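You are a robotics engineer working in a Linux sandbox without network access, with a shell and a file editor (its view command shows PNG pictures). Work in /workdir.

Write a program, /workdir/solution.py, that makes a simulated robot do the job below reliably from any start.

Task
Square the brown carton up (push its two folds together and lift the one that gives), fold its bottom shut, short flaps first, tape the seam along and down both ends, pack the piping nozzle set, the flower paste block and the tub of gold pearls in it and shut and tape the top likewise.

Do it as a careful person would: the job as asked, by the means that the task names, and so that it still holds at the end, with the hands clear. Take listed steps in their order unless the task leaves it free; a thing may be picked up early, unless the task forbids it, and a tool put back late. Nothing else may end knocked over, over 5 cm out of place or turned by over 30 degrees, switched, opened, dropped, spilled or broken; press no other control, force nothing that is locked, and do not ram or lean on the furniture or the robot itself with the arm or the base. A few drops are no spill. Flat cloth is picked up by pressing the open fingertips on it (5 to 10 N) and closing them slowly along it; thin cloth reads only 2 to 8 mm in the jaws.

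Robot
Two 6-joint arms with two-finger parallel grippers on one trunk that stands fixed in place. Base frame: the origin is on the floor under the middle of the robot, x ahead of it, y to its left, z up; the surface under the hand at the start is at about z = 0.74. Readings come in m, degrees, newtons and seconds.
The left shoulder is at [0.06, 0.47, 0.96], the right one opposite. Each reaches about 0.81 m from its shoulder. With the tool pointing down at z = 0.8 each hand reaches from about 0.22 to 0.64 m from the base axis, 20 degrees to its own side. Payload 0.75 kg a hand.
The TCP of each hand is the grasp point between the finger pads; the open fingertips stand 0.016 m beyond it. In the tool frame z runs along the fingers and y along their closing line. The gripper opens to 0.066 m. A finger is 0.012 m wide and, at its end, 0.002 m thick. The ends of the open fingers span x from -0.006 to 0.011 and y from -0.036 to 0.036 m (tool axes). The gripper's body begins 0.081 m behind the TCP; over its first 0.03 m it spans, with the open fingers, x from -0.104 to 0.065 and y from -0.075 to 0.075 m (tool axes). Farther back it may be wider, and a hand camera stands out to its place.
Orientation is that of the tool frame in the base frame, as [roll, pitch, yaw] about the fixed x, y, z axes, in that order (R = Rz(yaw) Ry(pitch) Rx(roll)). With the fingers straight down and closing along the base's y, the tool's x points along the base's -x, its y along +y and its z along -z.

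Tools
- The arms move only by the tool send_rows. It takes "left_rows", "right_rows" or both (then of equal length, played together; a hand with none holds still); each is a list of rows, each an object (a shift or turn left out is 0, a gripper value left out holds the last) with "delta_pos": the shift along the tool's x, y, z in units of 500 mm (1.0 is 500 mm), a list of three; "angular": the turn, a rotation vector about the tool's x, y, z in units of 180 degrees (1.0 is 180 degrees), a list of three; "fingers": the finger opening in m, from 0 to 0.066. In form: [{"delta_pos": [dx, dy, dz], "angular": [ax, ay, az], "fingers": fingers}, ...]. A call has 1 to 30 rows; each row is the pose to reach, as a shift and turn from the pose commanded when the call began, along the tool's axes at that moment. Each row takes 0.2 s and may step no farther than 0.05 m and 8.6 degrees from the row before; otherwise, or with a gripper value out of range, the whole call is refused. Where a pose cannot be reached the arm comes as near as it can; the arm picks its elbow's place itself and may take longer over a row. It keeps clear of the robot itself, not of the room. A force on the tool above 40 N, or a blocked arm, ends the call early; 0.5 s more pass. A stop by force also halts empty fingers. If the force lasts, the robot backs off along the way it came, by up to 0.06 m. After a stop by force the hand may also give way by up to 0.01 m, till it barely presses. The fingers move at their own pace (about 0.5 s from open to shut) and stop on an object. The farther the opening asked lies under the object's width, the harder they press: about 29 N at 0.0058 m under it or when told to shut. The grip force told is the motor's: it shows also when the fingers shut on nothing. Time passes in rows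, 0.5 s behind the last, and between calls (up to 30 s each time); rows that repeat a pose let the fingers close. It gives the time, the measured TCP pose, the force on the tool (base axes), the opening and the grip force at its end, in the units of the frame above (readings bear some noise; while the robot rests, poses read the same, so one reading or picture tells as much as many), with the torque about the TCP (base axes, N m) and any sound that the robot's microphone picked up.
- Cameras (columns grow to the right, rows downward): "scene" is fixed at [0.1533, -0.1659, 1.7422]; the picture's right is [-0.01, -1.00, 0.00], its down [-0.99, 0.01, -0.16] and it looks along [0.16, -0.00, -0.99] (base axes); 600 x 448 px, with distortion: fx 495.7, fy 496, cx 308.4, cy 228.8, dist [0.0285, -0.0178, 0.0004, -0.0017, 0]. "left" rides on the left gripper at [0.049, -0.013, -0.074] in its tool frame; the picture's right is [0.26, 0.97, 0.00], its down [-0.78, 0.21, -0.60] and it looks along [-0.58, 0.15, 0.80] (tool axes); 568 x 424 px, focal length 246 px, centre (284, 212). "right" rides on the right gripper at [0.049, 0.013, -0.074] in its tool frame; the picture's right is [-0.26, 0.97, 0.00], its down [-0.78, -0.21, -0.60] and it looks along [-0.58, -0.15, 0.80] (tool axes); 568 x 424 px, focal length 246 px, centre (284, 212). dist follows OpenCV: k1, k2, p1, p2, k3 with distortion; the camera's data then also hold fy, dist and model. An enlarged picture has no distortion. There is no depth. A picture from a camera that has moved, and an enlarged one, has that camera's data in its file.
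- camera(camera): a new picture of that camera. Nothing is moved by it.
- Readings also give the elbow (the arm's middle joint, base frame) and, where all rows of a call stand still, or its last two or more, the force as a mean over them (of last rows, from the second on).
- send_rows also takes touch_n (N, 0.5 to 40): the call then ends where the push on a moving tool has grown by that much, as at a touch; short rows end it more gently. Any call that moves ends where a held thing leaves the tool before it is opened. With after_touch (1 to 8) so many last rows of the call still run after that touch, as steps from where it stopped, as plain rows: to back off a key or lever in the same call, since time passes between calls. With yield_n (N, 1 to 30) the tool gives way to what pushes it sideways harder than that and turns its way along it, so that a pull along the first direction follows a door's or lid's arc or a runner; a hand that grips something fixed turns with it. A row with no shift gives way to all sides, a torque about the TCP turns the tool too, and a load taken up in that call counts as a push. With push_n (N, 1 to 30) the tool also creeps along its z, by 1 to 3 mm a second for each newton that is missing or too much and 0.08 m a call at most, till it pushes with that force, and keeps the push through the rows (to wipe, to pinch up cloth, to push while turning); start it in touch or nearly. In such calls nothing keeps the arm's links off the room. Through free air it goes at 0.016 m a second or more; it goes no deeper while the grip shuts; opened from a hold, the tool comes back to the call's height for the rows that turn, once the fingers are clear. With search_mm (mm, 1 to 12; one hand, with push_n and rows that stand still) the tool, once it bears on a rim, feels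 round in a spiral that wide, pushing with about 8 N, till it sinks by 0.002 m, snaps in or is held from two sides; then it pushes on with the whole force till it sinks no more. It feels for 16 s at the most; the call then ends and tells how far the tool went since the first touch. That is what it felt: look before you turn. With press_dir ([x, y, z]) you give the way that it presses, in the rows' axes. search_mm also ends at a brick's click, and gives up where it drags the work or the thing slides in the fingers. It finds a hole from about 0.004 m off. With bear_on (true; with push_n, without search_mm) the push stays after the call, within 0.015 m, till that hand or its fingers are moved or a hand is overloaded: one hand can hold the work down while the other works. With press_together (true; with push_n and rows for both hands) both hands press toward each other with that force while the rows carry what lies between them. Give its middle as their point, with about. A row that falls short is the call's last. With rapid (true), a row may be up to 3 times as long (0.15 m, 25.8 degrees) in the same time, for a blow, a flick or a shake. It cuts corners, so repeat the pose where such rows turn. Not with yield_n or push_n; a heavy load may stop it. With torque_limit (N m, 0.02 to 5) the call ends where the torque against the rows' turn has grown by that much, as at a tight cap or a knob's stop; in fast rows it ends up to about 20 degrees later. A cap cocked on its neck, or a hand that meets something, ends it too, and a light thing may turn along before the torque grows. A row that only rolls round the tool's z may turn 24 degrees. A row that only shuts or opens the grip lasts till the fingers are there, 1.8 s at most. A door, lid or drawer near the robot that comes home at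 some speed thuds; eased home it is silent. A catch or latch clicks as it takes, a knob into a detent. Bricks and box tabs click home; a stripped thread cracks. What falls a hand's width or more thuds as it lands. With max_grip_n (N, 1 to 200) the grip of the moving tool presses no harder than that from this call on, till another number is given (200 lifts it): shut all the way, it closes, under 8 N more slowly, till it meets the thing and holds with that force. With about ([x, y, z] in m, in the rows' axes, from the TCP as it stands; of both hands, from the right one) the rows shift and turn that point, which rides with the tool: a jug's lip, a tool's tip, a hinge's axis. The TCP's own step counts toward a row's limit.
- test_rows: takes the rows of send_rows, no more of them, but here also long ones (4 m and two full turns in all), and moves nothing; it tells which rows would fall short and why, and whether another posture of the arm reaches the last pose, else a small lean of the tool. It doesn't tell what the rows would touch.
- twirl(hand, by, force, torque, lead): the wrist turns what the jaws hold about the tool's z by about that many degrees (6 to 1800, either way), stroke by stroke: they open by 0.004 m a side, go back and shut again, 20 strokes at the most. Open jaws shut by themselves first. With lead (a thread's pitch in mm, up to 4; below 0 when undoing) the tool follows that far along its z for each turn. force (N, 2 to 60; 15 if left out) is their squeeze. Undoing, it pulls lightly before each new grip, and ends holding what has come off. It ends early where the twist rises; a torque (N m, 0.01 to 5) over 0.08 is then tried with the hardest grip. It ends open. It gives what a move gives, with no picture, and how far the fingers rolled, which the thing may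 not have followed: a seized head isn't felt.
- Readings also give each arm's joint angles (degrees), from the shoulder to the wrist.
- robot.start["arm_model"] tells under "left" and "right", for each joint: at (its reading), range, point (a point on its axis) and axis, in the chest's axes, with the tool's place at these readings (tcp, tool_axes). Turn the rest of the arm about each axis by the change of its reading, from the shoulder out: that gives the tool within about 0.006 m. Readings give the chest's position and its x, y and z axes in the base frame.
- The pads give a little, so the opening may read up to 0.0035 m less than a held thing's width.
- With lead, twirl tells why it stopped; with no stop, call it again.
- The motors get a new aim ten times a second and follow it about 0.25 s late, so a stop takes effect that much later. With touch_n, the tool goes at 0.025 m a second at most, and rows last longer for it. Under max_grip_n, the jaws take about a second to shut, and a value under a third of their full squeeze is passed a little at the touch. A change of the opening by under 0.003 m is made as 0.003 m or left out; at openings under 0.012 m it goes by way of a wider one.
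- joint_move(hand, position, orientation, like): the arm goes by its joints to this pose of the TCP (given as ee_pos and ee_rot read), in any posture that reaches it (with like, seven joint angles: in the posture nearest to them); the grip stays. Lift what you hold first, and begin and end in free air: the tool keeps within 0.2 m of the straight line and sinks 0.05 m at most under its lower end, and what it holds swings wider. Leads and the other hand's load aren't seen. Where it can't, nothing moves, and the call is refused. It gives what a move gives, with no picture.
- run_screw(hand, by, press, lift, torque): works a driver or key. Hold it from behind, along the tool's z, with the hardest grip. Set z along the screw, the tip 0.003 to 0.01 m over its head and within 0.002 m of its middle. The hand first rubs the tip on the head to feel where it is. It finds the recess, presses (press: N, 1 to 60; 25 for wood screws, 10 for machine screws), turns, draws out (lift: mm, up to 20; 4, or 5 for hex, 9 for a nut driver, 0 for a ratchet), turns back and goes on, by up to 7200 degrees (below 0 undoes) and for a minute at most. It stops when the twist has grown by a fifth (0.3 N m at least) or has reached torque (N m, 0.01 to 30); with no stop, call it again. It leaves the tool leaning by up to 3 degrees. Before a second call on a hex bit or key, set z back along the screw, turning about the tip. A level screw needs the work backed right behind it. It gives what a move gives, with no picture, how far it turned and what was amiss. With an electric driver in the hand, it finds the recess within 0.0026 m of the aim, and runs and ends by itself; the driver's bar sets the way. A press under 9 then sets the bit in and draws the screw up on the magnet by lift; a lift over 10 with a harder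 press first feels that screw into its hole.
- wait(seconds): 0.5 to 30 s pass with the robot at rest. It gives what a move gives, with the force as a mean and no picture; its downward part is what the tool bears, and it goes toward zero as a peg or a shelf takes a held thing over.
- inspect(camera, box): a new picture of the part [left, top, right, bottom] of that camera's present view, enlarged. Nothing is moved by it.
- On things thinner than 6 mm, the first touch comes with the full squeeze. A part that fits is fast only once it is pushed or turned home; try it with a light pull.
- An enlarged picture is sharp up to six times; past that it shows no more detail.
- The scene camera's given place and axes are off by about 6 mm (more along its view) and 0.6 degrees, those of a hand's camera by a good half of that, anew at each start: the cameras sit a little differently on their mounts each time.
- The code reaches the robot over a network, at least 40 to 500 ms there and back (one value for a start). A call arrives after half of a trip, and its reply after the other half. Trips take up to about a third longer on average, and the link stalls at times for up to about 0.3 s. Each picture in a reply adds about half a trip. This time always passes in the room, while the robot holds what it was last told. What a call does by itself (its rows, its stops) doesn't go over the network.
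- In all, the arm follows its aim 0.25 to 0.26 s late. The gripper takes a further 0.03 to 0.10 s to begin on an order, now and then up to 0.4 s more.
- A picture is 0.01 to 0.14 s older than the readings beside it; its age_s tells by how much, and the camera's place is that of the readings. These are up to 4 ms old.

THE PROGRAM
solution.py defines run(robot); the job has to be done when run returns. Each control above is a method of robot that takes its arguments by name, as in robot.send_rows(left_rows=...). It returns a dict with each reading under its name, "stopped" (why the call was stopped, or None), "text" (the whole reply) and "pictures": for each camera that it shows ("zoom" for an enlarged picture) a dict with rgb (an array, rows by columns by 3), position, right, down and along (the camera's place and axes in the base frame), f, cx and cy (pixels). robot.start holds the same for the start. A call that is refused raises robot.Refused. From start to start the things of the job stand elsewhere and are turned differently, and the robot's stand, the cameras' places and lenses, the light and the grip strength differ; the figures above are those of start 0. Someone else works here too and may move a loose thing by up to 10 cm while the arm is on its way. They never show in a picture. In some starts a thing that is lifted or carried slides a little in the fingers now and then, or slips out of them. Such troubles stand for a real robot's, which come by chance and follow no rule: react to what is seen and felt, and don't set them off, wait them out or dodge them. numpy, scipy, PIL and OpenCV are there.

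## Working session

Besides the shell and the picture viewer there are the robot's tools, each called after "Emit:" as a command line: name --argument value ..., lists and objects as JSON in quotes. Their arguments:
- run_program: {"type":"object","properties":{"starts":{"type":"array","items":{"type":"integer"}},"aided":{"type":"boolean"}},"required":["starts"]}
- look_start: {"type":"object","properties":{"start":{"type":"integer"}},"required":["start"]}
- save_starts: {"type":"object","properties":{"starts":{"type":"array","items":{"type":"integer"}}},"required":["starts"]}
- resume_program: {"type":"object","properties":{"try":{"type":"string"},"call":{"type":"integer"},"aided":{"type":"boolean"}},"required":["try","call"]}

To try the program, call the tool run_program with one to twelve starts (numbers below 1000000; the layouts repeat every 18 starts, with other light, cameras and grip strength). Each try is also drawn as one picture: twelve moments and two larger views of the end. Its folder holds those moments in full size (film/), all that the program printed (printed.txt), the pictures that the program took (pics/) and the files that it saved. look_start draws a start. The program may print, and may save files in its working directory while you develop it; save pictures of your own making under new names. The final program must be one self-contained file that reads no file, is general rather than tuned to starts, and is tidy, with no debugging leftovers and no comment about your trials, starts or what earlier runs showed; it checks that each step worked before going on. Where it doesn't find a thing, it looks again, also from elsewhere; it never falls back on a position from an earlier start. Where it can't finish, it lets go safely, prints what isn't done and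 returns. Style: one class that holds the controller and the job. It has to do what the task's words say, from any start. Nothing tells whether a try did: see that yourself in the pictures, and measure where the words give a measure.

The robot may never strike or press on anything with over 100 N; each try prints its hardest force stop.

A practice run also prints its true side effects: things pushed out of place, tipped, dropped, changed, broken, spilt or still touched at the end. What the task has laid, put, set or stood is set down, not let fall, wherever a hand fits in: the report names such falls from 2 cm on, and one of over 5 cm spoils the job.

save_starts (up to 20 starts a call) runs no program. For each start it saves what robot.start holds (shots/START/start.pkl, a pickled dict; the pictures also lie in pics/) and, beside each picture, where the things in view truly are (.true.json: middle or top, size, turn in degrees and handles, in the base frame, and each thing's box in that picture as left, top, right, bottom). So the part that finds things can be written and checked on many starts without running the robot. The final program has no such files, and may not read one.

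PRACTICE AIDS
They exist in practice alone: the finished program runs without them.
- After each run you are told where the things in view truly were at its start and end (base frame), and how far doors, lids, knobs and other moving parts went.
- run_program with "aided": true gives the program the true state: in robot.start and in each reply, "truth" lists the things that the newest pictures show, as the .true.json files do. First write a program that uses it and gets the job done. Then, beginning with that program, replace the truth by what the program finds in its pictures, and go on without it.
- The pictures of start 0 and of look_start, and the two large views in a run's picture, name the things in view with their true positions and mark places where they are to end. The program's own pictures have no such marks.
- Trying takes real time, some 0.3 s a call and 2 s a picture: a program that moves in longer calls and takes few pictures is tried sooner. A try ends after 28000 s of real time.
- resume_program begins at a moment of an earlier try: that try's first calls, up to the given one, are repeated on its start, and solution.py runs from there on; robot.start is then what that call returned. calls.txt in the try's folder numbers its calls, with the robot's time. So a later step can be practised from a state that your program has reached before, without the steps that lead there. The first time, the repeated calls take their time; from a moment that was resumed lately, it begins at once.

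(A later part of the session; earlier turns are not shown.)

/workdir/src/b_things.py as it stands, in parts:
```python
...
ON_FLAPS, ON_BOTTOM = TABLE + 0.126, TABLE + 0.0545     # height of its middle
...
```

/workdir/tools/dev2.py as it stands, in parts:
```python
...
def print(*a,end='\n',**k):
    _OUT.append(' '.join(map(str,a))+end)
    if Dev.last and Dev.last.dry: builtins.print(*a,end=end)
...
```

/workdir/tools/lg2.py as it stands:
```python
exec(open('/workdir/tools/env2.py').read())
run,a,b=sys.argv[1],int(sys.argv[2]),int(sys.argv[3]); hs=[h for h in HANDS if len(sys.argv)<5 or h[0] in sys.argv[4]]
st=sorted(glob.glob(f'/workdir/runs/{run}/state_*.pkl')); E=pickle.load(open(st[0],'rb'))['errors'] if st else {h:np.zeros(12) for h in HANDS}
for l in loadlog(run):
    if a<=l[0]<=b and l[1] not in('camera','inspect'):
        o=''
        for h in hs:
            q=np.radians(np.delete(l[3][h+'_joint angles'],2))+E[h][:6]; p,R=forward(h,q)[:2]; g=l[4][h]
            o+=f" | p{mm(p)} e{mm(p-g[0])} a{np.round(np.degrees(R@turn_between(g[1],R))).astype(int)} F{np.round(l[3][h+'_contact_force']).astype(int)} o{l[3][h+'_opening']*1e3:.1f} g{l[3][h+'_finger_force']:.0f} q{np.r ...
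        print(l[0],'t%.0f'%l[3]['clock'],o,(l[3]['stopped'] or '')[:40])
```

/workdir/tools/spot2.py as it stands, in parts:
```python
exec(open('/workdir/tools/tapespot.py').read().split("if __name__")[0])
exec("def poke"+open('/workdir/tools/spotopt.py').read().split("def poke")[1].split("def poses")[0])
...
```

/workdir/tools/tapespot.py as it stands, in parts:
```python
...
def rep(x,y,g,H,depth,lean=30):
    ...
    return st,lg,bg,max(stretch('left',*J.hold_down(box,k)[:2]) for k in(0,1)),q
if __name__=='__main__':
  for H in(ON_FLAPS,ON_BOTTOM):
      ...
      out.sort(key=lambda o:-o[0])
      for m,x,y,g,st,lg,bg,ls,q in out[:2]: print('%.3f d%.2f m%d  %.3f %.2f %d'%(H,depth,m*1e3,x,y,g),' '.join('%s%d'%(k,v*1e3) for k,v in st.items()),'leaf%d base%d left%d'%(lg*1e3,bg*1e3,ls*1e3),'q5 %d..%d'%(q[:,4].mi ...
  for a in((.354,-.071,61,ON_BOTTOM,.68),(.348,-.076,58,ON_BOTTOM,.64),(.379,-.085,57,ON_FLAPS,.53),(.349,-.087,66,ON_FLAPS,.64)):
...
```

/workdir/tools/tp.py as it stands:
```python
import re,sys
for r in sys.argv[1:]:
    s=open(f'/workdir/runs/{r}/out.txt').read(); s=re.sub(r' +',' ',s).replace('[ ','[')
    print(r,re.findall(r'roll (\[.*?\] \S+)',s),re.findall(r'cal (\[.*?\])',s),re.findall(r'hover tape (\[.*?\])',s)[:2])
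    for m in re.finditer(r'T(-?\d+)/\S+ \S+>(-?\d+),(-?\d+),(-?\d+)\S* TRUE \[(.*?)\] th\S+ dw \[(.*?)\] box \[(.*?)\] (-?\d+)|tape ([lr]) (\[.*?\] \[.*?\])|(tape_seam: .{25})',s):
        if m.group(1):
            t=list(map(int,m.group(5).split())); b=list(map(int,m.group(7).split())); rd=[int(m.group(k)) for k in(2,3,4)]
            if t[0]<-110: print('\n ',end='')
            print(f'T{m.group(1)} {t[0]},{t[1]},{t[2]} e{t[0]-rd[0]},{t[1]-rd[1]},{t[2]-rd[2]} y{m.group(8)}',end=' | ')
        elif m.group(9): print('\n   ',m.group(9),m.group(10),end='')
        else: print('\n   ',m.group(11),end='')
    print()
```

```bash
cd /workdir; cat tools/e.sh tools/o.sh; for s in 1 2 4 5 14 17 18 21 25 26 28 31; do echo "== $s: $(grep -o '^[a-z_]*: .\{0,60\}\|[a-z_]\{4,\}: [a-z].\{0,50\}\|STOP [0-9]*\|side \[.*' runs/062_start$s/out.txt | tr -s ' ' | paste -sd'|' | cut -c1-700)"; done; python3 tools/tp.py 062_start{2,5,14,17,18,21,25,26,28} | cut -c1-200
```

```text
#!/bin/bash
# e.sh run : only marks, setbacks, stops
for r in "$@"; do echo -n "$r: "; tr '\n' '|' < /workdir/runs/$r/out.txt | grep -oE "MARK [0-9][a-z]* [0-9]+|STOP [0-9]+ [^|]*|[a-z_]+: [^|]*|!thud|FAIL[^|]*" | sed 's/MARK /M/; s/the force on the tool passed its limit/force/; s/stopped in row [0-9]* //; s/(the readings.*//' | cut -c1-80 | tr '\n' '|'; echo; done
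#!/bin/bash
# o.sh run [from_regex] [to_regex] : compact out.txt
f=/workdir/runs/$1/out.txt
sed -n "/${2:-.}/,/${3:-NEVERMATCH}/p" $f | tr '\n' '|' | sed 's/  */ /g; s/\[ /[/g; s/ \]/]/g; s/| /|/g; s/\. / /g; s/\.\]/]/g' | fold -w 4000; echo
== 1: square_up: the carton does not stay open|STOP 133|square_up: stopped in row 12 (right hand): the force on the tool passed|square_up: the carton has been moved|square_up: the flat carton is not seen|square_up: the flap is not in the jaws
== 2: tape_seam: the tape does not cover the seam and both ends|tape_seam: the tape does not cover the seam and both ends|side [ 1 -8 0] 0.4 0.77|side [0 0 0] 0.5 0.89|side [-1 2 0] 0.2 0.89|side [1 7 0] 0.7 0.83
== 4: shut: the back flap does not go down|shut: the flap is not in the jaws|shut: the flap is not in the jaws|shut: the flap is not in the jaws
== 5: park: the piping nozzle set is not in the jaws|side [3 6 0] -2.9 0.74|side [2 6 0] 0.1 0.94|side [ 2 -1 0] -0.1 0.89|side [4 0 0] 0.4 0.83
== 14: side [ 3 -2 0] -0.5 0.89|side [1 0 0] 0.5 0.90|side [-1 1 0] -0.4 0.88|side [0 1 0] 0.4 0.83
== 17: STOP 43|park: stopped in row 5 (left hand): the held thing left the tool|tape_seam: the roller does not get over the edge|side [ 3 -3 0] -0.1 0.82|side [1 2 0] 0.1 0.87|STOP 636|tape_seam: stopped in row 3 (right hand): the force on the tool passed |STOP 637|STOP 638|STOP 639|tape_seam: the tape does not cover the seam and both ends|tape_seam: the tape does not cover the seam and both ends
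== 18: side [ 3 -6 0] -0.7 0.77|side [5 0 0] -0.0 0.90|side [0 0 0] -0.3 0.84|side [ 5 -1 0] 0.0 0.86
== 21: STOP 41|park: stopped in row 5 (left hand): the held thing left the tool|side [ 2 -2 0] -1.6 0.79|side [ 3 -2 0] -0.5 0.95|tape_seam: the tape does not cover the seam and both ends|side [-1 0 0] 0.1 0.71|side [ 2 -1 0] -0.1 0.98
== 25: park: the tub of gold pearls is not in the jaws|tape_seam: the tape does not cover the seam and both ends|tape_seam: the tape does not cover the seam and both ends|tape_seam: the tape does not cover the seam and both ends
== 26: shut: a short flap does not go in|side [3 0 0] -1.3 0.78|side [0 2 0] 0.5 0.92|pack: the piping nozzle set is not in the jaws|side [2 1 0] -0.7 0.78|side [2 2 0] 0.2 0.91
== 28: side [ 0 -1 0] -0.5 0.85|side [0 3 0] 0.8 0.95|side [-12 -12 0] -9.2 0.49|side [1 2 0] 0.4 0.97
== 31: calibrate: the flat carton is not seen|calibrate: the flat carton is not seen|calibrate: the flat carton is not seen
062_start2 ['[1 -2] 0.9', '[5 1] 0.9', '[2 -7] 1.0', '[4 -7] 0.8'] ['[-2. -1. 0.]'] ['[-4 0 1]', '[-3 -4 0]']

 T30 -119,2,3 e3,5,0 y1 | T24 -76,1,64 e14,2,7 y1 | T-55 121,-1,42 e1,-2,-3 y1 | T-55 121,1,15 e2,1,-4 y1 | 
    l [3 3 3 3 3 3 3 2 2] [-2 0 0 0 0 0 0 0]
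    r [3 3 3 3 3 3 3 3 3] [6 6 6 6 6 6 0 0]
    tape_seam: the tape does not cover t
 T30 -120,4,2 e1,7,1 y0 | T24 -74,-11,66 e13,-10,7 y0 | T-55 122,-27,41 e-4,-27,2 y0 | T-55 122,-39,28 e-3,-40,6 y0 | T-55 122,-40,3 e-1,-41,7 y0 | 
    l [3 3 3 3 3 3 3 3 2] [0 0 0 0 0 0 0 0]
    r [3 3 3 3 3 3 3 3 3] [5 6 6 6 6 6 0 0]
    tape_seam: the tape does not cover t
 T30 -120,5,8 e-3,8,6 y-1 | T24 -81,-1,64 e5,1,9 y-1 | T-55 122,-6,32 e-5,-7,5 y-1 | T-55 122,-9,6 e-4,-10,3 y-1 | 
    l [3 3 3 3 3 3 3 3 2] [0 5 5 5 4 3 3 3]
    r [3 3 3 3 3 3 3 3 3] [6 6 6 6 6 6 0 0]
 T30 -120,-1,6 e7,3,5 y1 | T24 -77,-5,65 e18,-4,9 y1 | T-55 121,4,33 e1,2,2 y1 | T-55 120,-1,15 e0,0,5 y1 | 
    l [3 3 3 3 3 3 3 3 3] [5 2 1 1 1 1 0 0]
    r [4 4 3 4 3 3 3 3 3] [7 6 6 6 6 6 6 6]
062_start5 ['[0 -7] 1.2', '[-1 -3] 1.1'] ['[-1. -3. -1.]'] ['[-8 -3 0]', '[-4 -8 -1]']

 T30 -120,3,6 e3,6,3 y0 | T24 -78,5,64 e14,6,7 y0 | T-55 119,9,36 e2,8,0 y0 | T-55 120,7,14 e3,6,-2 y0 | 
    l [3 3 3 3 3 3 3 3 3] [6 5 5 5 4 4 4 0]
    r [3 3 3 3 3 3 3 3 3] [6 5 5 5 4 4 4 0]
 T30 -121,4,6 e5,7,4 y0 | T24 -75,-3,64 e16,-1,9 y0 | T-55 120,-4,40 e6,-4,2 y0 | T-55 122,-7,22 e2,-8,6 y0 | T-55 120,-8,-2 e0,-8,6 y0 | 
    l [3 3 3 3 3 3 3 3 3] [3 3 2 2 2 2 2 0]
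    r [4 4 4 4 4 4 4 4 4] [6 5 5 5 6 6 6 5]
062_start14 ['[-9 -6] 1.5', '[-3 -7] 1.4'] ['[-10. -2. 0.]'] ['[-11 0 0]', '[-9 -1 -1]']

 T30 -119,-3,9 e5,-1,6 y0 | T24 -83,0,63 e8,0,4 y0 | T-55 26,0,63 e-2,-1,11 y0 | T-55 122,-2,35 e13,-5,-6 y0 | T-55 122,-4,10 e14,-4,-5 y0 | 
    l [3 3 3 3 3 3 3 3 3] [5 5 5 5 4 4 4 -1]
    r [3 3 3 3 4 4 4 3 4] [6 6 6 6 6 7 6 0]
 T30 -118,0,11 e1,2,3 y0 | T24 -81,-1,64 e9,1,8 y0 | T-55 21,-4,63 e-7,-3,18 y0 | T-55 121,-5,34 e13,-6,-2 y0 | T-55 120,-4,13 e16,-5,-6 y0 | T-55 121,-9,-11 e14,-8,-4 y0 | 
    l [3 3 3 3 3 3 3 3 3] [2 2 1 1 1 1 1 1]
    r [4 4 4 4 4 4 4 4 4] [7 7 7 7 7 7 7 6]
062_start17 ['[4 -5] 1.9', '[3 -7] 2.0', '[4 -5] 1.9', '[6 -6] 1.9'] ['[10. -1. -0.]'] ['[8 0 0]', '[10 -2 0]']

 T30 -111,102,33 e-35,102,11 y1 | 
    tape_seam: the roller does not get o
 T30 -118,-4,7 e11,-1,9 y0 | T24 -77,-2,65 e13,0,10 y0 | T-55 122,-2,37 e-3,-1,3 y0 | T-55 120,1,16 e-4,-1,4 y1 | 
    l [3 3 3 3 3 3 3 3 3] [5 5 5 5 5 5 3 0]
    r [3 3 3 3 3 3 3 3 3] [5 5 5 4 5 5 5 0]
 T30 -119,-7,8 e5,-4,8 y1 | T24 -77,-11,63 e11,-9,9 y1 | T-55 120,-4,42 e0,-2,2 y1 | T-55 122,-2,27 e3,-4,1 y1 | T-55 121,-3,0 e2,-4,0 y1 | 
    tape_seam: stopped in row 3 (right h
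 T30 -121,-8,13 e8,-7,11 y1 | T24 -76,-12,64 e13,-10,12 y1 | T-55 125,-31,34 e8,-32,2 y1 | T-55 124,-33,6 e8,-34,1 y1 | 
    l [3 3 3 3 3 3 3 3 3] [0 0 -1 -1 -1 3 3 2]
    r [4 4 4 4 4 4 4 4 4] [6 5 5 5 5 6 6 5]
    tape_seam: the tape does not cover t
 T30 -119,-7,10 e5,-4,10 y2 | T24 -76,-11,64 e12,-9,12 y2 | T-55 128,-4,44 e5,-7,1 y1 | T-55 124,-7,18 e4,-7,0 y1 | 
    l [3 3 3 3 3 3 3 3 3] [0 0 -1 0 0 2 2 2]
    r [4 4 4 4 4 4 4 4 3] [6 5 5 5 5 6 5 5]
    tape_seam: the tape does not cover t
062_start18 ['[-3 -6] 1.8', '[0 -1] 1.8'] ['[2. -6. -1.]'] ['[-10 -9 -1]', '[-8 -12 -1]']

 T30 -118,-5,3 e12,-3,3 y1 | T24 -80,-6,63 e12,-4,-1 y1 | T-55 16,-1,62 e-11,-2,6 y1 | T-55 123,-3,33 e5,-2,-11 y1 | T-55 122,-3,14 e1,-3,-7 y1 | 
    l [3 3 3 3 3 3 3 3 3] [5 5 5 5 5 5 4 0]
    r [3 3 3 3 4 4 4 4 4] [5 5 5 5 5 5 4 0]
 T30 -120,-6,5 e-1,-3,0 y1 | T24 -80,-1,64 e10,-1,5 y1 | T-55 121,-9,36 e4,-6,-5 y1 | T-55 120,-3,22 e-1,-5,-1 y1 | T-55 120,-8,-6 e0,-6,-1 y1 | 
    l [3 3 3 3 3 3 3 3 3] [1 2 1 1 0 0 0 1]
    r [4 4 4 4 4 4 4 4 4] [6 6 6 6 6 6 6 6]
062_start21 ['[6 -7] 1.3', '[-4 -5] 1.5', '[6 -4] 1.4'] ['[4. 0. 1.]'] ['[2 -1 0]', '[3 0 0]']

 T30 -120,-4,9 e2,-2,5 y0 | T24 -82,1,64 e12,2,12 y0 | T-55 15,4,62 e-10,3,14 y0 | T-55 122,6,37 e6,5,-5 y0 | T-55 123,7,8 e10,7,-9 y0 | 
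    l [3 3 3 3 3 3 3 3 3] [5 5 5 5 5 5 4 0]
    r [4 4 4 4 4 4 4 4 4] [6 6 6 7 7 7 7 1]
 T30 -121,1,0 e9,4,-3 y0 | T24 -78,7,64 e20,7,2 y0 | T-55 16,-1,63 e-12,-1,7 y0 | T-55 137,0,39 e3,1,-13 y0 | T-55 124,1,26 e3,0,-12 y0 | T-55 124,0,-1 e2,0,-12 y0 | 
    l [3 3 3 3 3 3 3 3 3] [1 0 0 -1 -1 1 1 1]
    r [4 4 4 4 4 4 4 4 4] [7 7 7 7 7 7 7 6]
    tape_seam: the tape does not cover t
 T30 -119,-1,15 e3,2,11 y0 | T24 -77,1,64 e13,1,15 y0 | T-55 16,3,62 e-10,1,15 y0 | T-55 122,6,26 e7,5,-1 y0 | T-55 121,5,3 e6,4,-1 y0 | 
    l [3 3 3 3 3 3 3 3 3] [4 3 3 2 2 1 1 1]
    r [4 4 4 4 4 4 4 4 4] [7 7 7 7 7 7 7 6]
062_start25 ['[-2 0] 1.4', '[-1 1] 1.4', '[0 2] 1.3'] ['[-1. 6. 0.]'] ['[1 2 0]', '[2 2 0]']

 T30 -119,-2,-1 e0,1,-5 y-1 | T24 -77,1,64 e8,2,-2 y-1 | T-55 15,-1,62 e-11,-3,12 y-1 | T-55 121,-17,37 e0,-19,-1 y-1 | T-55 123,-26,13 e1,-27,1 y-1 | 
    l [3 3 3 3 3 3 3 2 2] [0 0 0 0 0 0 0 0]
    r [3 3 3 3 3 3 3 3 3] [6 7 7 7 7 7 5 0]
    tape_seam: the tape does not cover t
 T30 -120,-2,2 e3,0,1 y0 | T24 -73,-3,65 e11,-2,4 y0 | T-55 19,-2,64 e-8,-4,11 y0 | T-55 121,-18,34 e8,-17,-5 y0 | T-55 122,-25,19 e7,-26,-1 y0 | T-55 123,-29,-4 e9,-29,0 y0 | 
    l [3 3 3 3 3 3 3 2 2] [0 0 0 0 0 0 0 0]
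    r [3 3 3 3 3 3 3 3 3] [6 6 7 7 7 7 5 0]
    tape_seam: the tape does not cover t
 T30 -120,-2,4 e3,0,2 y0 | T24 -83,-1,64 e9,0,1 y0 | T-55 18,-2,64 e-9,-5,11 y0 | T-55 122,-16,32 e6,-18,-5 y0 | T-55 121,-18,7 e6,-18,-3 y0 | 
    l [3 3 3 3 3 3 3 2 2] [0 0 0 0 0 0 0 0]
    r [3 3 3 3 3 3 3 3 3] [6 6 7 7 8 7 5 0]
    tape_seam: the tape does not cover t
062_start26 ['[1 -3] 1.4', '[0 -2] 1.2'] ['[7. -3. -0.]'] ['[6 -2 0]', '[4 -4 0]']

 T30 -120,-5,6 e-4,-2,-2 y1 | T24 -81,2,64 e6,2,4 y1 | T-55 16,5,64 e-12,2,12 y1 | T-55 122,0,30 e3,-1,-4 y1 | T-55 122,-8,8 e5,-9,-5 y1 | 
    l [2 2 2 2 2 2 2 2 2] [6 6 5 6 5 5 4 0]
    r [2 2 2 2 2 2 2 2 2] [7 6 7 6 5 5 2 0]
 T30 -120,-2,6 e0,1,1 y1 | T24 -84,9,64 e7,9,5 y1 | T-55 16,0,64 e-12,-1,16 y1 | T-55 121,-2,32 e7,-2,-3 y1 | T-55 120,-1,17 e6,-1,-2 y1 | T-55 121,-2,-10 e9,-2,-3 y1 | 
    l [2 2 2 2 2 2 2 2 2] [2 2 1 1 1 1 1 0]
    r [3 3 3 3 3 3 3 3 3] [4 4 4 5 5 5 5 5]
062_start28 ['[1 -2] 1.3', '[-2 -1] 1.4'] ['[4. 2. -0.]'] ['[7 3 0]', '[7 1 0]']

 T30 -120,-1,1 e0,2,-1 y-1 | T24 -78,4,63 e6,4,1 y-1 | T-55 9,5,64 e-18,3,12 y-1 | T-55 123,1,35 e-3,0,-4 y-1 | T-55 121,-5,12 e-4,-4,-5 y-1 | 
    l [2 2 2 2 2 2 2 2 2] [5 5 5 5 5 4 4 0]
    r [2 2 2 2 2 2 2 2 2] [5 5 5 5 6 6 2 0]
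 T30 -119,-3,5 e0,1,-1 y0 | T24 -82,0,64 e6,1,3 y0 | T-55 15,0,63 e-13,-3,15 y0 | T-55 122,-7,33 e6,-6,-3 y-1 | T-55 120,-3,20 e5,-5,-2 y0 | T-55 121,-7,-8 e7,-7,-3 y0 | 
    l [2 2 2 2 2 2 2 2 2] [3 4 4 3 3 3 3 2]
    r [2 2 2 2 2 2 2 2 2] [5 5 5 5 5 5 4 4]
```

```bash
cd /workdir && cat > tools/lc.py <<'E'
import re,sys
for r in sys.argv[1:]:
    s=re.sub(r' +',' ',open(f'/workdir/runs/{r}/out.txt').read()).replace('[ ','[')
    for k,m in enumerate(re.finditer(r'(65,-?\d+>\S+).*?(110,-?\d+>.*?)(?:held|tape_seam)',s,re.S)):
        t=re.sub(r'\n +\d+ ','|',m.group(2)); t=re.sub(r'box \[.*?\] -?\d+','',t).replace('!rip','r').replace('T-55/','').replace('TRUE ','').replace('!snap','SNAP')
        t=re.sub(r'-?\d+,-?\d+>','',t) if 0 else t
        print(r[4:],k,m.group(1),re.sub(r' +',' ',t)[:760])
E
python3 tools/lc.py 062_start{2,25,21} | cut -c1-800
```

```text
start2 0 65,50>64,2,49o23.4 110,49>107,-1,49 116,45>111,1,48 122,39>117,3,44 128,33>123,1,39 134,33>130,-1,38 140,33>151,-6,15 |0/0 151,40>150,-2,38 302 felt 17 |-3/0 133,40>121,0,45o22.7 |-4.4/0 133,39>120,1,45o22.7 [121 -1 42] th-55 dw [-2 -1 -2] |-4.4/0 133,30>119,0,37o22.7 |-4.4/0 133,21>119,0,28o22.7 |-4.4/0 133,12>119,0,19o22.7 [121 1 15] th-56 dw [-2 0 -2] |-4.4/0 133,3>119,0,10o22.7 |-4.4/0 133,-6>119,0,1o22.7 |T-45/-3.9/0 133,-6>118,-2,1o22.7 SNAP |T-38/-3.9/0 133,-6>119,0,-1o22.7 318 
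start2 1 65,46>65,2,44o23.7 110,44>109,0,44 116,40>114,2,41 122,34>119,2,38 128,28>125,0,33 SNAP 134,28>145,-4,11 |0/0 145,38>144,-2,34 404 felt 16 |-3/0 128,38>126,0,39o23.0 [122 -27 41] th-55 dw [-2 -6 0] |-4.1/0 128,37>128,1,36o23.5 |-3.5/0 128,28>127,1,26o24.2 |-3/0 128,19>125,1,22o24.3 [122 -39 28] th-57 dw [4 -11 2] |-3/0 128,10>124,1,13o24.3 |-3/0 128,1>123,0,4o24.3 |-3/0 128,-8>123,1,-4o24.3 [122 -40 3] th-57 dw [5 -12 2] |T-45/-3/0 128,-8>125,-2,-4o24.4 |T-38/-3/0 128,-8>128,1,-3o24.4 |T-31/-3/0 128,-8>129,0,-3o24.7 |T-24/-3/0 128,-8>134,4,0o25.0 423 
start2 2 65,44>65,1,44o23.7 110,44>107,1,43 116,40>111,1,43 122,34>118,1,39 128,28>124,2,34 134,28>148,-7,9 |0/0 148,37>150,-2,34 512 felt 26 |-3/0 122,37>121,-2,38o22.6 r |-4.5/0 122,36>128,1,30o23.7 |-3.3/0 122,27>127,1,27o23.9 [122 -6 32] th-55 dw [4 -3 1] |-3.1/0 122,18>128,1,18o24.2 |-3/0 122,9>127,0,10o24.2 r |-3/0 122,0>126,1,3o24.2 [122 -9 6] th-56 dw [5 -4 1] |-3/0 122,-9>127,0,-7o24.2 |T-45/-3/0 122,-9>125,1,-7o24.6 SNAP |T-38/-3/0 122,-9>129,1,-5o24.6 528 
start2 3 65,44>66,1,44o23.7 110,44>109,-1,44 116,40>114,0,42 122,34>136,-7,17 |0/0 136,37>137,-1,37 782 felt 20 |-3/0 115,37>115,0,35o22.4 r |-4.5/0 115,36>120,2,31o23.4 [121 4 33] th-52 dw [1 -1 1] r |-3.6/0 115,27>120,2,28o23.5 |-3.5/0 115,18>121,0,18o23.7 |-3.3/0 115,9>120,-1,10o23.7 [120 -1 15] th-57 dw [3 -1 2] r |-3.3/0 115,0>122,-1,-1o23.9 SNAP, rip |-3.1/0 115,-9>122,0,-9o23.9 |T-45/-3.1/0 115,-9>122,1,-7o24.1 SNAP |T-38/-3/0 115,-9>124,0,-5o24.1 798 
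start25 0 65,48>66,2,45o23.1 110,45>107,-1,45 116,41>112,1,43 122,35>116,1,39 128,29>122,2,36 134,29>148,-5,6 |0/0 148,35>149,-2,32 307 felt 23 |-3/0 126,35>121,0,38o22.1 |-4.5/0 126,34>121,2,38o22.1 [121 -17 37] th-56 dw [1 -7 0] |-4.5/0 126,25>122,1,29o22.4 |-4.5/0 126,16>123,1,17o22.9 |-4/0 126,7>122,1,12o22.9 [123 -26 13] th-56 dw [3 -9 1] |-4/0 126,-2>121,1,5o22.9 |-4/0 126,-11>121,1,-5o22.9 SNAP |T-45/-3.6/0 126,-11>121,-1,-6o22.9 322 
start25 1 65,49>65,1,46o23.4 110,46>108,0,46 116,42>113,1,44 122,36>121,-1,38 128,30>142,-6,9 |0/0 142,39>142,0,36 412 felt 28 |-3/0 114,39>113,-1,39o21.8 [121 -18 34] th-53 dw [0 -7 -2] |-4.5/0 114,38>114,1,38o22.1 |-4.5/0 114,29>114,3,28o22.6 |-4.3/0 114,20>115,1,20o23.1 [122 -25 19] th-53 dw [2 -11 -1] |-3.8/0 114,11>116,1,12o23.4 |-3.4/0 114,2>114,1,4o23.4 |-3.4/0 114,-7>114,0,-4o23.4 [123 -29 -4] th-54 dw [3 -12 0] SNAP |T-45/-3.3/0 114,-7>116,0,-5o23.4 428 
start25 2 65,51>66,1,48o23.1 110,48>109,1,48 116,44>113,1,47 122,38>122,-1,42 128,32>142,-6,12 |0/0 142,38>143,-2,37 513 felt 12 |-3/0 131,38>115,0,46o21.8 |-4.5/0 131,37>116,2,45o21.8 |-4.5/0 131,28>116,2,37o21.8 [122 -16 32] th-55 dw [0 -8 -2] |-4.5/0 131,19>115,1,28o21.8 |-4.5/0 131,10>115,0,19o21.8 |-4.5/0 131,1>115,0,10o21.8 [121 -18 7] th-56 dw [0 -8 -2] |-4.5/0 131,-8>115,0,2o21.8 SNAP |T-45/-4/0 131,-8>116,1,-1o21.8 528 
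start21 0 65,49>64,3,49o23.2 110,49>107,0,49 116,45>110,0,49 122,39>114,2,47 128,33>130,0,38 134,33>147,-5,13 |0/0 147,39>148,-2,36 305 felt 27 r |-3/0 121,39>117,0,40o22.0 |-4.5/0 121,38>116,1,42o22.0 [122 6 37] th-54 dw [1 0 -2] r |-4.5/0 121,29>114,2,34o22.0 |-4.5/0 121,20>114,0,26o22.0 r |-4.5/0 121,11>113,0,17o22.0 [123 7 8] th-53 dw [0 1 -4] |-4.5/0 121,2>113,0,9o22.0 |-4.5/0 121,-7>113,0,0o22.0 |T-45/-4/0 121,-7>112,-1,-2o22.0 SNAP |T-38/-4/0 121,-7>114,-1,-2o22.0 321 
start21 1 65,55>65,2,54o23.6 110,54>107,0,55 116,50>111,1,53 122,44>117,2,51 128,38>125,3,46 134,38>150,-7,18 |0/0 150,47>150,-3,44 578 felt 3 |-3/0 148,47>134,-1,52o22.4 [137 0 39] th-56 dw [3 0 -1] |-4.5/0 148,46>123,4,55o22.4 |-4.5/0 148,37>122,3,47o22.4 |-4.5/0 148,28>121,1,38o22.4 [124 1 26] th-57 dw [3 0 -1] |-4.5/0 148,19>123,1,30o22.4 |-4.5/0 148,10>122,0,21o22.4 |-4.5/0 148,1>122,0,11o22.4 [124 0 -1] th-57 dw [3 0 -1] |T-45/-4/0 148,1>121,0,9o22.4 |T-38/-4/0 148,1>115,0,11o22.0 SNAP |T-31/-4/0 148,1>118,2,7o22.0 595 
start21 2 65,47>65,2,47o23.2 110,47>107,0,48 116,43>111,0,47 122,37>114,3,46 128,31>140,-9,15 |0/0 140,37>141,-5,35 686 felt 27 r |-3/0 113,37>114,-2,36o22.0 |-4.5/0 113,36>113,1,36o22.4 r |-4.5/0 113,27>115,1,27o22.8 [122 6 26] th-52 dw [-1 1 -2] |-4.2/0 113,18>115,2,23o22.8 |-4.2/0 113,9>114,1,13o22.8 r |-4.2/0 113,0>115,1,4o22.8 [121 5 3] th-54 dw [-1 1 -2] SNAP, rip |-4.2/0 113,-9>115,1,-4o22.8 |T-45/-3.8/0 113,-9>114,-1,-6o22.8 SNAP |T-38/-3.8/0 113,-9>117,-1,-5o22.8 701 
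```

```bash
cd /workdir && python3 tools/lc.py 062_start{17,28} | cut -c1-800; grep -n "" runs/062_start17/out.txt | sed -n '/MARK 2shut/,/tape_seam/p' | cut -c1-330
```

```text
start17 0 65,46>67,2,47o23.4 110,47>109,-1,47 116,43>112,0,46 122,37>115,2,45 128,31>123,3,40 134,31>146,-7,15 |0/0 146,38>147,-1,36 358 felt 24 |-3/0 123,38>121,-4,40o22.8 r |-4.3/0 123,37>125,-1,34o23.4 [122 -2 37] th-53 dw [0 0 0] |-3.6/0 123,28>121,-1,34o23.1 r |-4/0 123,19>124,-1,19o23.4 |-3.6/0 123,10>124,2,12o23.4 [120 1 16] th-56 dw [0 0 1] r |-3.6/0 123,1>124,2,4o23.4 |-3.6/0 123,-8>124,1,-5o23.4 |T-45/-3.4/0 123,-8>124,-1,-4o23.4 SNAP |T-38/-3.4/0 123,-8>126,0,-3o23.4 374 
start17 1 65,44>67,1,44o23.8 110,44>110,1,44 116,40>120,0,42 122,34>123,3,41 128,28>140,-5,15 |0/0 140,38>138,-3,39 625 felt 5 |-3/0 133,38>120,-2,40o22.8 [120 -4 42] th-56 dw [1 -2 -1] |-4.3/0 133,37>120,2,44o22.8 |-4.3/0 133,28>120,2,36o22.8 |-4.3/0 133,19>119,2,26o22.8 [122 -2 27] th-55 dw [1 -3 -1] |-4.3/0 133,10>120,-1,13o22.8 |-4.3/0 133,1>120,0,5o22.8 |-4.3/0 133,-8>119,1,0o22.8 [121 -3 0] th-56 dw [0 -2 -1] SNAP, rip STOP 636 row 3 (right hand): the force on the tool passed its limit 

start17 2 65,42>66,1,41o24.1 110,41>109,1,41 116,37>113,2,40 122,31>121,1,34 128,25>126,-1,28 |0/0 126,38>130,-6,37 719 felt 10 |-3/0 120,38>122,-4,37o23.8 |-3.2/0 120,37>120,1,37o24.1 |-3/0 120,28>117,1,32o24.8 [125 -31 34] th-54 dw [9 -12 0] |-3/0 120,19>115,1,22o24.8 |-3/0 120,10>116,2,14o24.8 |-3/0 120,1>116,1,5o24.8 [124 -33 6] th-54 dw [11 -13 0] |-3/0 120,-8>115,0,-4o24.8 SNAP |T-45/-3/0 120,-8>116,0,-3o24.8 734 
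start17 3 65,41>66,1,40o24.1 110,40>107,0,40 116,36>113,1,39 122,30>119,1,34 128,24>125,1,29 134,24>148,-7,10 |0/0 148,37>148,-4,35 817 felt 2 |-3/0 143,37>128,-1,43o22.8 |-4.3/0 143,36>123,3,43o22.8 [128 -4 44] th-55 dw [-2 -3 -2] |-4.3/0 143,27>120,1,35o22.8 |-4.3/0 143,18>120,1,26o22.8 |-4.3/0 143,9>120,0,18o22.8 [124 -7 18] th-56 dw [-2 -3 -2] |-4.3/0 143,0>121,0,8o22.8 |-4.3/0 143,-9>120,0,-2o22.8 |T-45/-3.9/0 143,-9>119,0,-1o22.8 |T-38/-3.9/0 143,-9>118,-1,-2o22.8 |T-31/-3.9/0 143,-9>120,1,-3o22.8 |T-24/-3.9/0 143,-9>125,1,-1o22.8 SNAP 835 
start28 0 65,50>64,2,50o23.1 110,50>108,0,50 116,46>110,1,50 122,40>115,2,46 128,34>122,2,43 134,34>127,2,41 140,34>150,-5,23 |0/0 150,40>150,-4,37 298 felt 26 |-3/0 125,40>124,-1,43o22.2 r |-4.5/0 125,39>126,1,39o22.5 [123 1 35] th-53 dw [1 -2 -1] r |-4.4/0 125,30>128,2,28o23.1 |-3.8/0 125,21>126,1,24o23.1 |-3.8/0 125,12>125,-1,17o23.1 [121 -5 12] th-54 dw [2 -3 -1] r |-3.8/0 125,3>127,-1,4o23.4 |-3.4/0 125,-6>127,0,-5o23.4 |T-45/-3.3/0 125,-6>126,0,-3o23.4 SNAP |T-38/-3.3/0 125,-6>129,0,0o23.4 313 
start28 1 65,48>65,4,48o22.8 110,48>108,0,47 116,44>113,1,47 122,38>117,1,45 128,32>139,-7,17 |0/0 139,33>139,-4,32 569 felt 20 |-3/0 119,33>116,-1,36o21.9 [122 -7 33] th-53 dw [-2 -1 -2] r |-4.5/0 119,32>116,0,34o22.2 |-4.5/0 119,23>116,2,25o22.5 |-4.5/0 119,14>115,2,22o22.5 [120 -3 20] th-54 dw [-1 -2 -2] r |-4.5/0 119,5>114,1,12o22.5 |-4.5/0 119,-4>114,0,4o22.5 SNAP, rip |-4.5/0 119,-13>114,0,-5o22.5 [121 -7 -8] th-53 dw [-1 -2 -3] r |T-45/-4/0 119,-13>116,0,-9o22.8 SNAP |T-38/-3.9/0 119,-13>116,0,-7o22.8 585 
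34:MARK 2shut 238 t459
35:240 box [ 332 -148] g47 err [11  0 -1] -0.8 sh93/92 [90 90 90 90] s0.90 BB90 FB90 LB90 RB93
36:243 hover tape [10 -2  0] 2.0
37:250 held [ 0.  2. -4.] [ -8 -13 -30] 1.9
38:251 held [2. 3. 0.] [ 1  0 -2] 0.9
39:263 felt 31 
40: 264 T30/3/0 -105,4>-108,-2,-2o22.8 
41: 265 T30/4.5/0 -105,4>-110,-3,-2o23.8 
42: 266 T30/5.5/0 -105,4>-76,0,22o23.4 TRUE [-111  102   33] th30 dw [11 31  3] box [ 8 -7  1] 1 -105,18>-74,-1,33o23.1 -105,26>-74,0,38o23.1 
43: 270 T30/3.5/0 -105,34>-76,0,46o22.8 -105,42>-77,0,56o22.4 -105,50>-83,0,59o22.4 -105,58>-84,-1,68o22.4 -105,66>-76,-1,81o21.8 -105,74>-85,1,82o21.8 -105,82>-86,1,89o21.8 -105,90>-84,1,97o21.8 -105,98>-83,1,105o21.8 -105,106>-83,0,114o21.8 tape_seam: the roller does not get over the edge
```

```bash
cd /workdir && python3 -W ignore tools/lg2.py 062_start17 628 642 r | cut -c1-200; grep -n "" runs/062_start17/out.txt | sed -n '/MARK 5shut/,+3p' | cut -c1-200; python3 -W ignore tools/lg2.py 062_start21 574 580 r | cut -c1-200; ls runs/062_start17/pics | awk -F_ '$1>675 && $1<700' | grep png | paste -sd' '; cat runs/062_start*/out.txt | grep -o "held \[.*\] \[.*\] [0-9.]*" | tr -d '[]' | awk '{printf "%d:%d,%d,%d(%s) ", $3,$5,$6,$7+$3*3.26,$8}' | fold -w 230
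```

```text
628 t1140  | p[198  72 970] e[ 7 -7  2] a[-2  0 -1] F[-2  3 -3] o22.8 g21 q[ 93  67  18 -66 111  21] 
629 t1141  | p[199  72 964] e[ 9 -7  5] a[-2  0 -1] F[-1  0 -1] o22.8 g21 q[ 93  67  19 -65 111  22] 
630 t1142  | p[200  72 953] e[10 -6  3] a[-2  0 -1] F[-1  2 -3] o22.8 g21 q[ 93  67  19 -65 111  23] 
632 t1143  | p[197  72 937] e[ 7 -5 -3] a[-3  0 -1] F[-1  3 -7] o22.8 g20 q[ 93  68  22 -64 110  25] 
633 t1144  | p[197  72 930] e[ 7 -6 -1] a[-3  0 -1] F[ 0 -6 -6] o22.8 g21 q[ 93  67  24 -63 109  27] 
634 t1146  | p[198  73 924] e[ 8 -5  2] a[-3  0 -1] F[-1 -1 -2] o22.8 g21 q[ 93  68  24 -63 109  27] 
636 t1147  | p[196  66 894] e[ -9  10 -51] a[-11  -4  -1] F[  1 -10  -5] o22.8 g21 q[ 93  65  34 -60 105  35] stopped in row 3 (right hand): the force
637 t1148  | p[194  59 888] e[   8   31 -118] a[-2 -1  0] F[ 0 -7 -4] o23.1 g21 q[ 94  65  37 -60 105  35] stopped in row 3 (right hand): the force
638 t1150  | p[193  53 889] e[   7   26 -117] a[-3 -1 -1] F[ 0 -9 -4] o23.1 g21 q[ 94  64  40 -60 105  36] stopped in row 3 (right hand): the force
639 t1151  | p[189  46 893] e[   3   19 -113] a[-5 -1 -1] F[ 0 -6 -4] o23.1 g21 q[ 94  62  43 -60 106  36] stopped in row 4 (right hand): the force
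640 t1153  | p[ 186   27 1022] e[ 0 -1 16] a[2 0 0] F[-1 13 -4] o23.1 g21 q[ 95  45  50 -61 108  32] 
641 t1154  | p[ 186   25 1019] e[ 0 -3 13] a[1 0 0] F[ 1 -1 -4] o23.1 g21 q[ 95  44  50 -61 108  32] 
642 t1161  | p[ 399 -444  998] e[44 95 -8] a[-23   9  54] F[ 6 -1 -3] o21.8 g21 q[ -2  -9 114  12  65  97] 
113:MARK 5shut 564 t1052
114:566 box [ 328 -153] g34 err [10  0  2] -1.1 sh89/92 [90 90 90 90] s0.96 BB90 BT90 FB90 FT90 LB90 LT90 RB90 RT90
115:569 hover tape [10 -2  0] 2.0
116:576 held [ 1. 18.  1.] [ -3   3 -67] 2.3
574 t996  | p[149  33 966] e[1 3 3] a[-2 -1  1] F[ 3 -6  7] o24.7 g32 q[101  33  85 -71  80  54] 
575 t997  | p[135  35 953] e[ -7   1 -10] a[ 4  3 -1] F[ 0 -5 -4] o22.4 g32 q[103  34  84 -68  80  61] 
576 t998  | p[132  46 969] e[ 0 -1 -2] a[ 0  0 -1] F[ 3 -9 -3] o22.4 g33 q[103  36  79 -69  84  53] 
577 t999  | p[134  46 971] e[ 1 -1 -1] a[0 0 0] F[ 3 -9 -4] o22.4 g33 q[103  36  79 -70  85  52] 
578 t1000  | p[134  45 970] e[-1  0 -1] a[0 0 0] F[-3 12 -7] o22.4 g33 q[103  36  79 -70  85  52] 
579 t1001  | p[144  41 971] e[ 9 -5  0] a[-2 -1 -1] F[ 0  2 -7] o22.4 g33 q[102  36  79 -71  86  50] 
680_scene.png 684_scene.png 688_scene.png
2:4,1,-7(2.2) -2:-4,5,2(1.7) -2:-1,-6,-7(1.9) 2:4,1,-1(2.1) -1:-2,6,0(2.1) 0:4,-3,-9(2.1) 2:-8,-13,-23(1.9) 3:1,0,7(0.9) 19:-7,-1,-8(2.1) 1:-1,4,0(2.0) -1:8,0,-2(2.5) 18:-3,3,-8(2.3) 1:-2,3,6(2.1) 17:1,4,-5(2.0) 1:-1,2,8(2.1) -5:1
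5,2,0(1.7) 18:-1,1,-5(2.1) 1:-1,5,6(2.0) -2:10,1,-6(2.2) 16:-2,1,1(2.0) 0:-5,6,0(1.9) -2:13,-2,-8(2.3) 16:2,1,-4(2.1) 0:-4,3,2(1.9) -1:10,-3,-2(2.4) 17:-3,0,-6(2.1) -2:-4,3,0(1.7) 0:9,2,-3(2.4) 15:1,-1,-4(2.1) -1:-3,2,2(1.7) -1:15
,11,0(2.1) 18:3,0,-7(2.1) -4:-3,2,0(1.6) 0:6,0,-6(2.2) 17:2,0,-5(2.1) 0:-3,2,5(1.8) -1:10,-1,-4(2.1) 13:2,5,-3(2.1) 0:2,0,3(2.1) 5:7,5,-5(2.4) 6:1,3,-6(2.0) 0:-4,6,3(2.4) 11:10,-7,-5(2.3) 17:-4,3,-2(2.2) 2:4,3,0(1.9) 1:5,-2,-6(2.6
) 1:7,-2,-2(1.9) 0:-2,1,2(2.3) 13:4,4,-3(2.1) 1:6,2,-7(2.1) -1:0,2,5(2.4) 3:4,2,-6(2.2) 1:5,1,-12(2.2) -1:-1,2,4(2.4) -4:2,1,-5(2.0) 8:4,2,-2(2.2) -1:0,3,3(2.2) 9:6,0,-3(2.3) 7:1,1,-3(2.3) 1:0,3,5(2.1) 8:6,1,-4(2.4) 5:2,1,-5(2.3) 
-1:-1,5,4(2.0) 11:5,-6,-6(2.4) 14:-2,-1,1(2.3) 0:-1,4,0(2.0) 1:4,-6,-5(2.4) 18:-1,1,-8(2.0) -2:-4,3,5(1.7) 2:9,2,-10(2.2) 17:-3,0,-7(2.1) -1:-4,3,2(1.8) 0:12,7,-5(2.2) 
```

```bash
cd /workdir && for s in 2 4 5 14 17 18 21 25 26 28; do python3 - $s <<'E'
import re,sys
s=re.sub(r' +',' ',open(f'/workdir/runs/062_start{sys.argv[1]}/out.txt').read()).replace('[ ','[')
o=[]
for m in re.finditer(r'box \[(-?\d+) (-?\d+)\] g(-?\d+) err.*? sh\d+/(\d+)|MARK (\S+)|(shut: |tape_seam: )',s):
    o.append(f'{m[1]},{m[2]},{m[3]}'+(f's{m[4]}' if abs(int(m[4])-90)>4 else '') if m[1] else '|'+(m[5] or '!'))
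t=' '.join(o); print(sys.argv[1],re.search(r'\|2 (.*?\|2shut \S+)',t)[1] if '2shut' in t else t[t.index('|2'):],'###',(re.search(r'\|5 (.*?\|5shut \S+)',t) or ['',''])[1])
E
done; cat > /tmp/t.py <<'E'
exec(open('/workdir/tools/tapespot.py').read().split("if __name__")[0])
for H in(ON_FLAPS,ON_BOTTOM):
  for x,y in((.328,-.153),(.31,-.17),(.35,-.15),(.33,-.18),(.35,-.18)):
    for g in(30,36,42,48,54):
        st,lg,bg,ls,q=rep(x,y,g,H,.53); print('%.2f'%H,x,y,g,' '.join('%s%d'%(k,v*1e3) for k,v in st.items() if v>.55),'leaf%d base%d left%d'%(lg*1e3,bg*1e3,ls*1e3))
E
python3 /tmp/t.py
```

```text
2 336,-81,47 337,-82,48 335,-85,45 337,-84,45 327,-123,37 330,-125,36 347,-132,51 |2shut 348,-133,51 ### 323,44,45 347,-75,47 344,-75,46 338,-70,48 331,-151,33 337,-148,33 360,-151,40 |5shut 357,-147,40
4 |2 337,-79,47 333,-71,50 333,-71,50 322,-70,50 324,-130,36 328,-125,36 |! 343,-131,44 |! 339,-136,49 |! 339,-136,49 |! ### 
5 330,-81,46 330,-78,48 329,-81,48 324,-77,49 314,-138,35 321,-142,35 327,-157,55 |2shut 326,-151,53 ### 329,49,45 333,-96,43 332,-96,42 323,-87,45 319,-156,31 319,-158,30 325,-166,42 |5shut 323,-165,43
14 337,-78,48 337,-75,51 338,-75,51 330,-74,51 327,-125,37 328,-125,37 340,-140,54 |2shut 344,-139,54 ### 331,47,50 347,-72,49 344,-73,49 338,-66,50 337,-148,34 339,-148,35 354,-156,44 |5shut 353,-156,44
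17 331,-78,47 331,-74,49 331,-75,49 324,-68,50 316,-135,35 325,-133,37 335,-145,49 |2shut 332,-148,47 ### 330,48,46 333,-87,44 333,-86,44 326,-81,46 323,-156,33 321,-155,32 328,-154,34 |5shut 328,-153,34
18 333,-76,47 331,-77,46 331,-74,47 326,-75,46 317,-135,35 317,-139,35 323,-147,43 |2shut 323,-147,44 ### 328,56,48 334,-91,42 333,-89,42 323,-84,46 317,-158,32 315,-156,31 329,-156,36 |5shut 329,-155,36
21 335,-77,48 337,-73,51 336,-72,51 327,-67,52 332,-121,35 333,-123,35 343,-133,52 |2shut 345,-132,51 ### 330,51,49 347,-74,49 349,-76,48 340,-69,50 333,-152,35 334,-150,34 337,-156,46 |5shut 337,-156,46
25 354,-77,47 356,-73,50 357,-70,51 352,-68,50 364,-126,37 364,-126,38 386,-134,49 |2shut 386,-134,49 ### 
26 324,-75,45 325,-74,47 326,-73,47 320,-69,47 303,-148,31 |! 311,-178,24 306,-144,33 307,-145,31 320,-157,47 |2shut 321,-156,48 ### 337,51,50 321,-105,38 321,-104,38 314,-98,40 306,-161,31 305,-162,30 321,-165,43 |5shut 321,-165,43
28 339,-80,48 344,-80,50 343,-81,50 336,-78,51 326,-123,37 331,-123,37 335,-129,47 |2shut 337,-126,47 ### 334,52,49 347,-73,48 348,-72,48 337,-69,49 337,-149,34 336,-149,33 345,-149,40 |5shut 345,-149,40
0.87 0.328 -0.153 30 top649 w2641 out592 leaf70 base53 left589
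0.87 0.328 -0.153 36 top619 w2612 out571 leaf64 base41 left569
0.87 0.328 -0.153 42 top589 w2580 leaf48 base30 left553
0.87 0.328 -0.153 48 top557 leaf33 base22 left560
0.87 0.328 -0.153 54  leaf22 base15 left569
0.87 0.31 -0.17 30 top634 w2627 out577 leaf83 base35 left591
0.87 0.31 -0.17 36 top606 w2598 out557 leaf77 base24 left571
0.87 0.31 -0.17 42 top576 w2568 leaf61 base15 left564
0.87 0.31 -0.17 48  leaf47 base7 left572
0.87 0.31 -0.17 54  leaf35 base4 left581
0.87 0.35 -0.15 30 top651 w2643 out596 leaf51 base74 left601
0.87 0.35 -0.15 36 top620 w2612 out574 leaf46 base62 left581
0.87 0.35 -0.15 42 top588 w2580 out552 leaf29 base52 left561
0.87 0.35 -0.15 48 top555 leaf15 base42 left564
0.87 0.35 -0.15 54 in559 w1560 leaf3 base35 left572
0.87 0.33 -0.18 30 top623 w2615 out570 leaf65 base54 left610
0.87 0.33 -0.18 36 top594 w2586 leaf59 base43 left591
0.87 0.33 -0.18 42 top563 w2555 leaf43 base32 left578
0.87 0.33 -0.18 48  leaf28 base23 left586
0.87 0.33 -0.18 54  leaf17 base17 left595
0.87 0.35 -0.18 30 top622 w2614 out572 leaf48 base74 left623
0.87 0.35 -0.18 36 top592 w2584 out550 leaf42 base62 left603
0.87 0.35 -0.18 42 top560 w2552 leaf25 base52 left584
0.87 0.35 -0.18 48  leaf11 base42 left591
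0.87 0.35 -0.18 54 in557 w1559 leaf0 base35 left600
0.79 0.328 -0.153 30 top631 w2626 out555 leaf47 base18 left578
0.79 0.328 -0.153 36 top600 w2595 leaf28 base13 left558
0.79 0.328 -0.153 42 top568 w2563 leaf12 base1 left538
0.79 0.328 -0.153 48  leaf-1 base1 left546
0.79 0.328 -0.153 54  leaf-13 base0 left555
0.79 0.31 -0.17 30 top615 w2611 leaf60 base11 left580
0.79 0.31 -0.17 36 top586 w2581 leaf42 base1 left560
0.79 0.31 -0.17 42 top556 w2550 leaf25 base0 left549
0.79 0.31 -0.17 48  leaf11 base0 left557
0.79 0.31 -0.17 54  leaf0 base0 left567
0.79 0.35 -0.15 30 top633 w2628 out559 leaf28 base18 left590
0.79 0.35 -0.15 36 top601 w2596 leaf10 base18 left570
0.79 0.35 -0.15 42 top568 w2563 leaf-6 base18 left550
0.79 0.35 -0.15 48  leaf-20 base7 left549
0.79 0.35 -0.15 54  leaf-32 base1 left558
0.79 0.33 -0.18 30 top604 w2599 leaf42 base18 left600
0.79 0.33 -0.18 36 top574 w2569 leaf23 base15 left580
0.79 0.33 -0.18 42  leaf7 base2 left564
0.79 0.33 -0.18 48  leaf-6 base1 left572
0.79 0.33 -0.18 54  leaf-18 base0 left581
0.79 0.35 -0.18 30 top603 w2598 leaf25 base18 left613
0.79 0.35 -0.18 36 top572 w2567 leaf6 base18 left592
0.79 0.35 -0.18 42  leaf-9 base18 left573
0.79 0.35 -0.18 48  leaf-23 base7 left578
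0.79 0.35 -0.18 54  leaf-35 base1 left587
```

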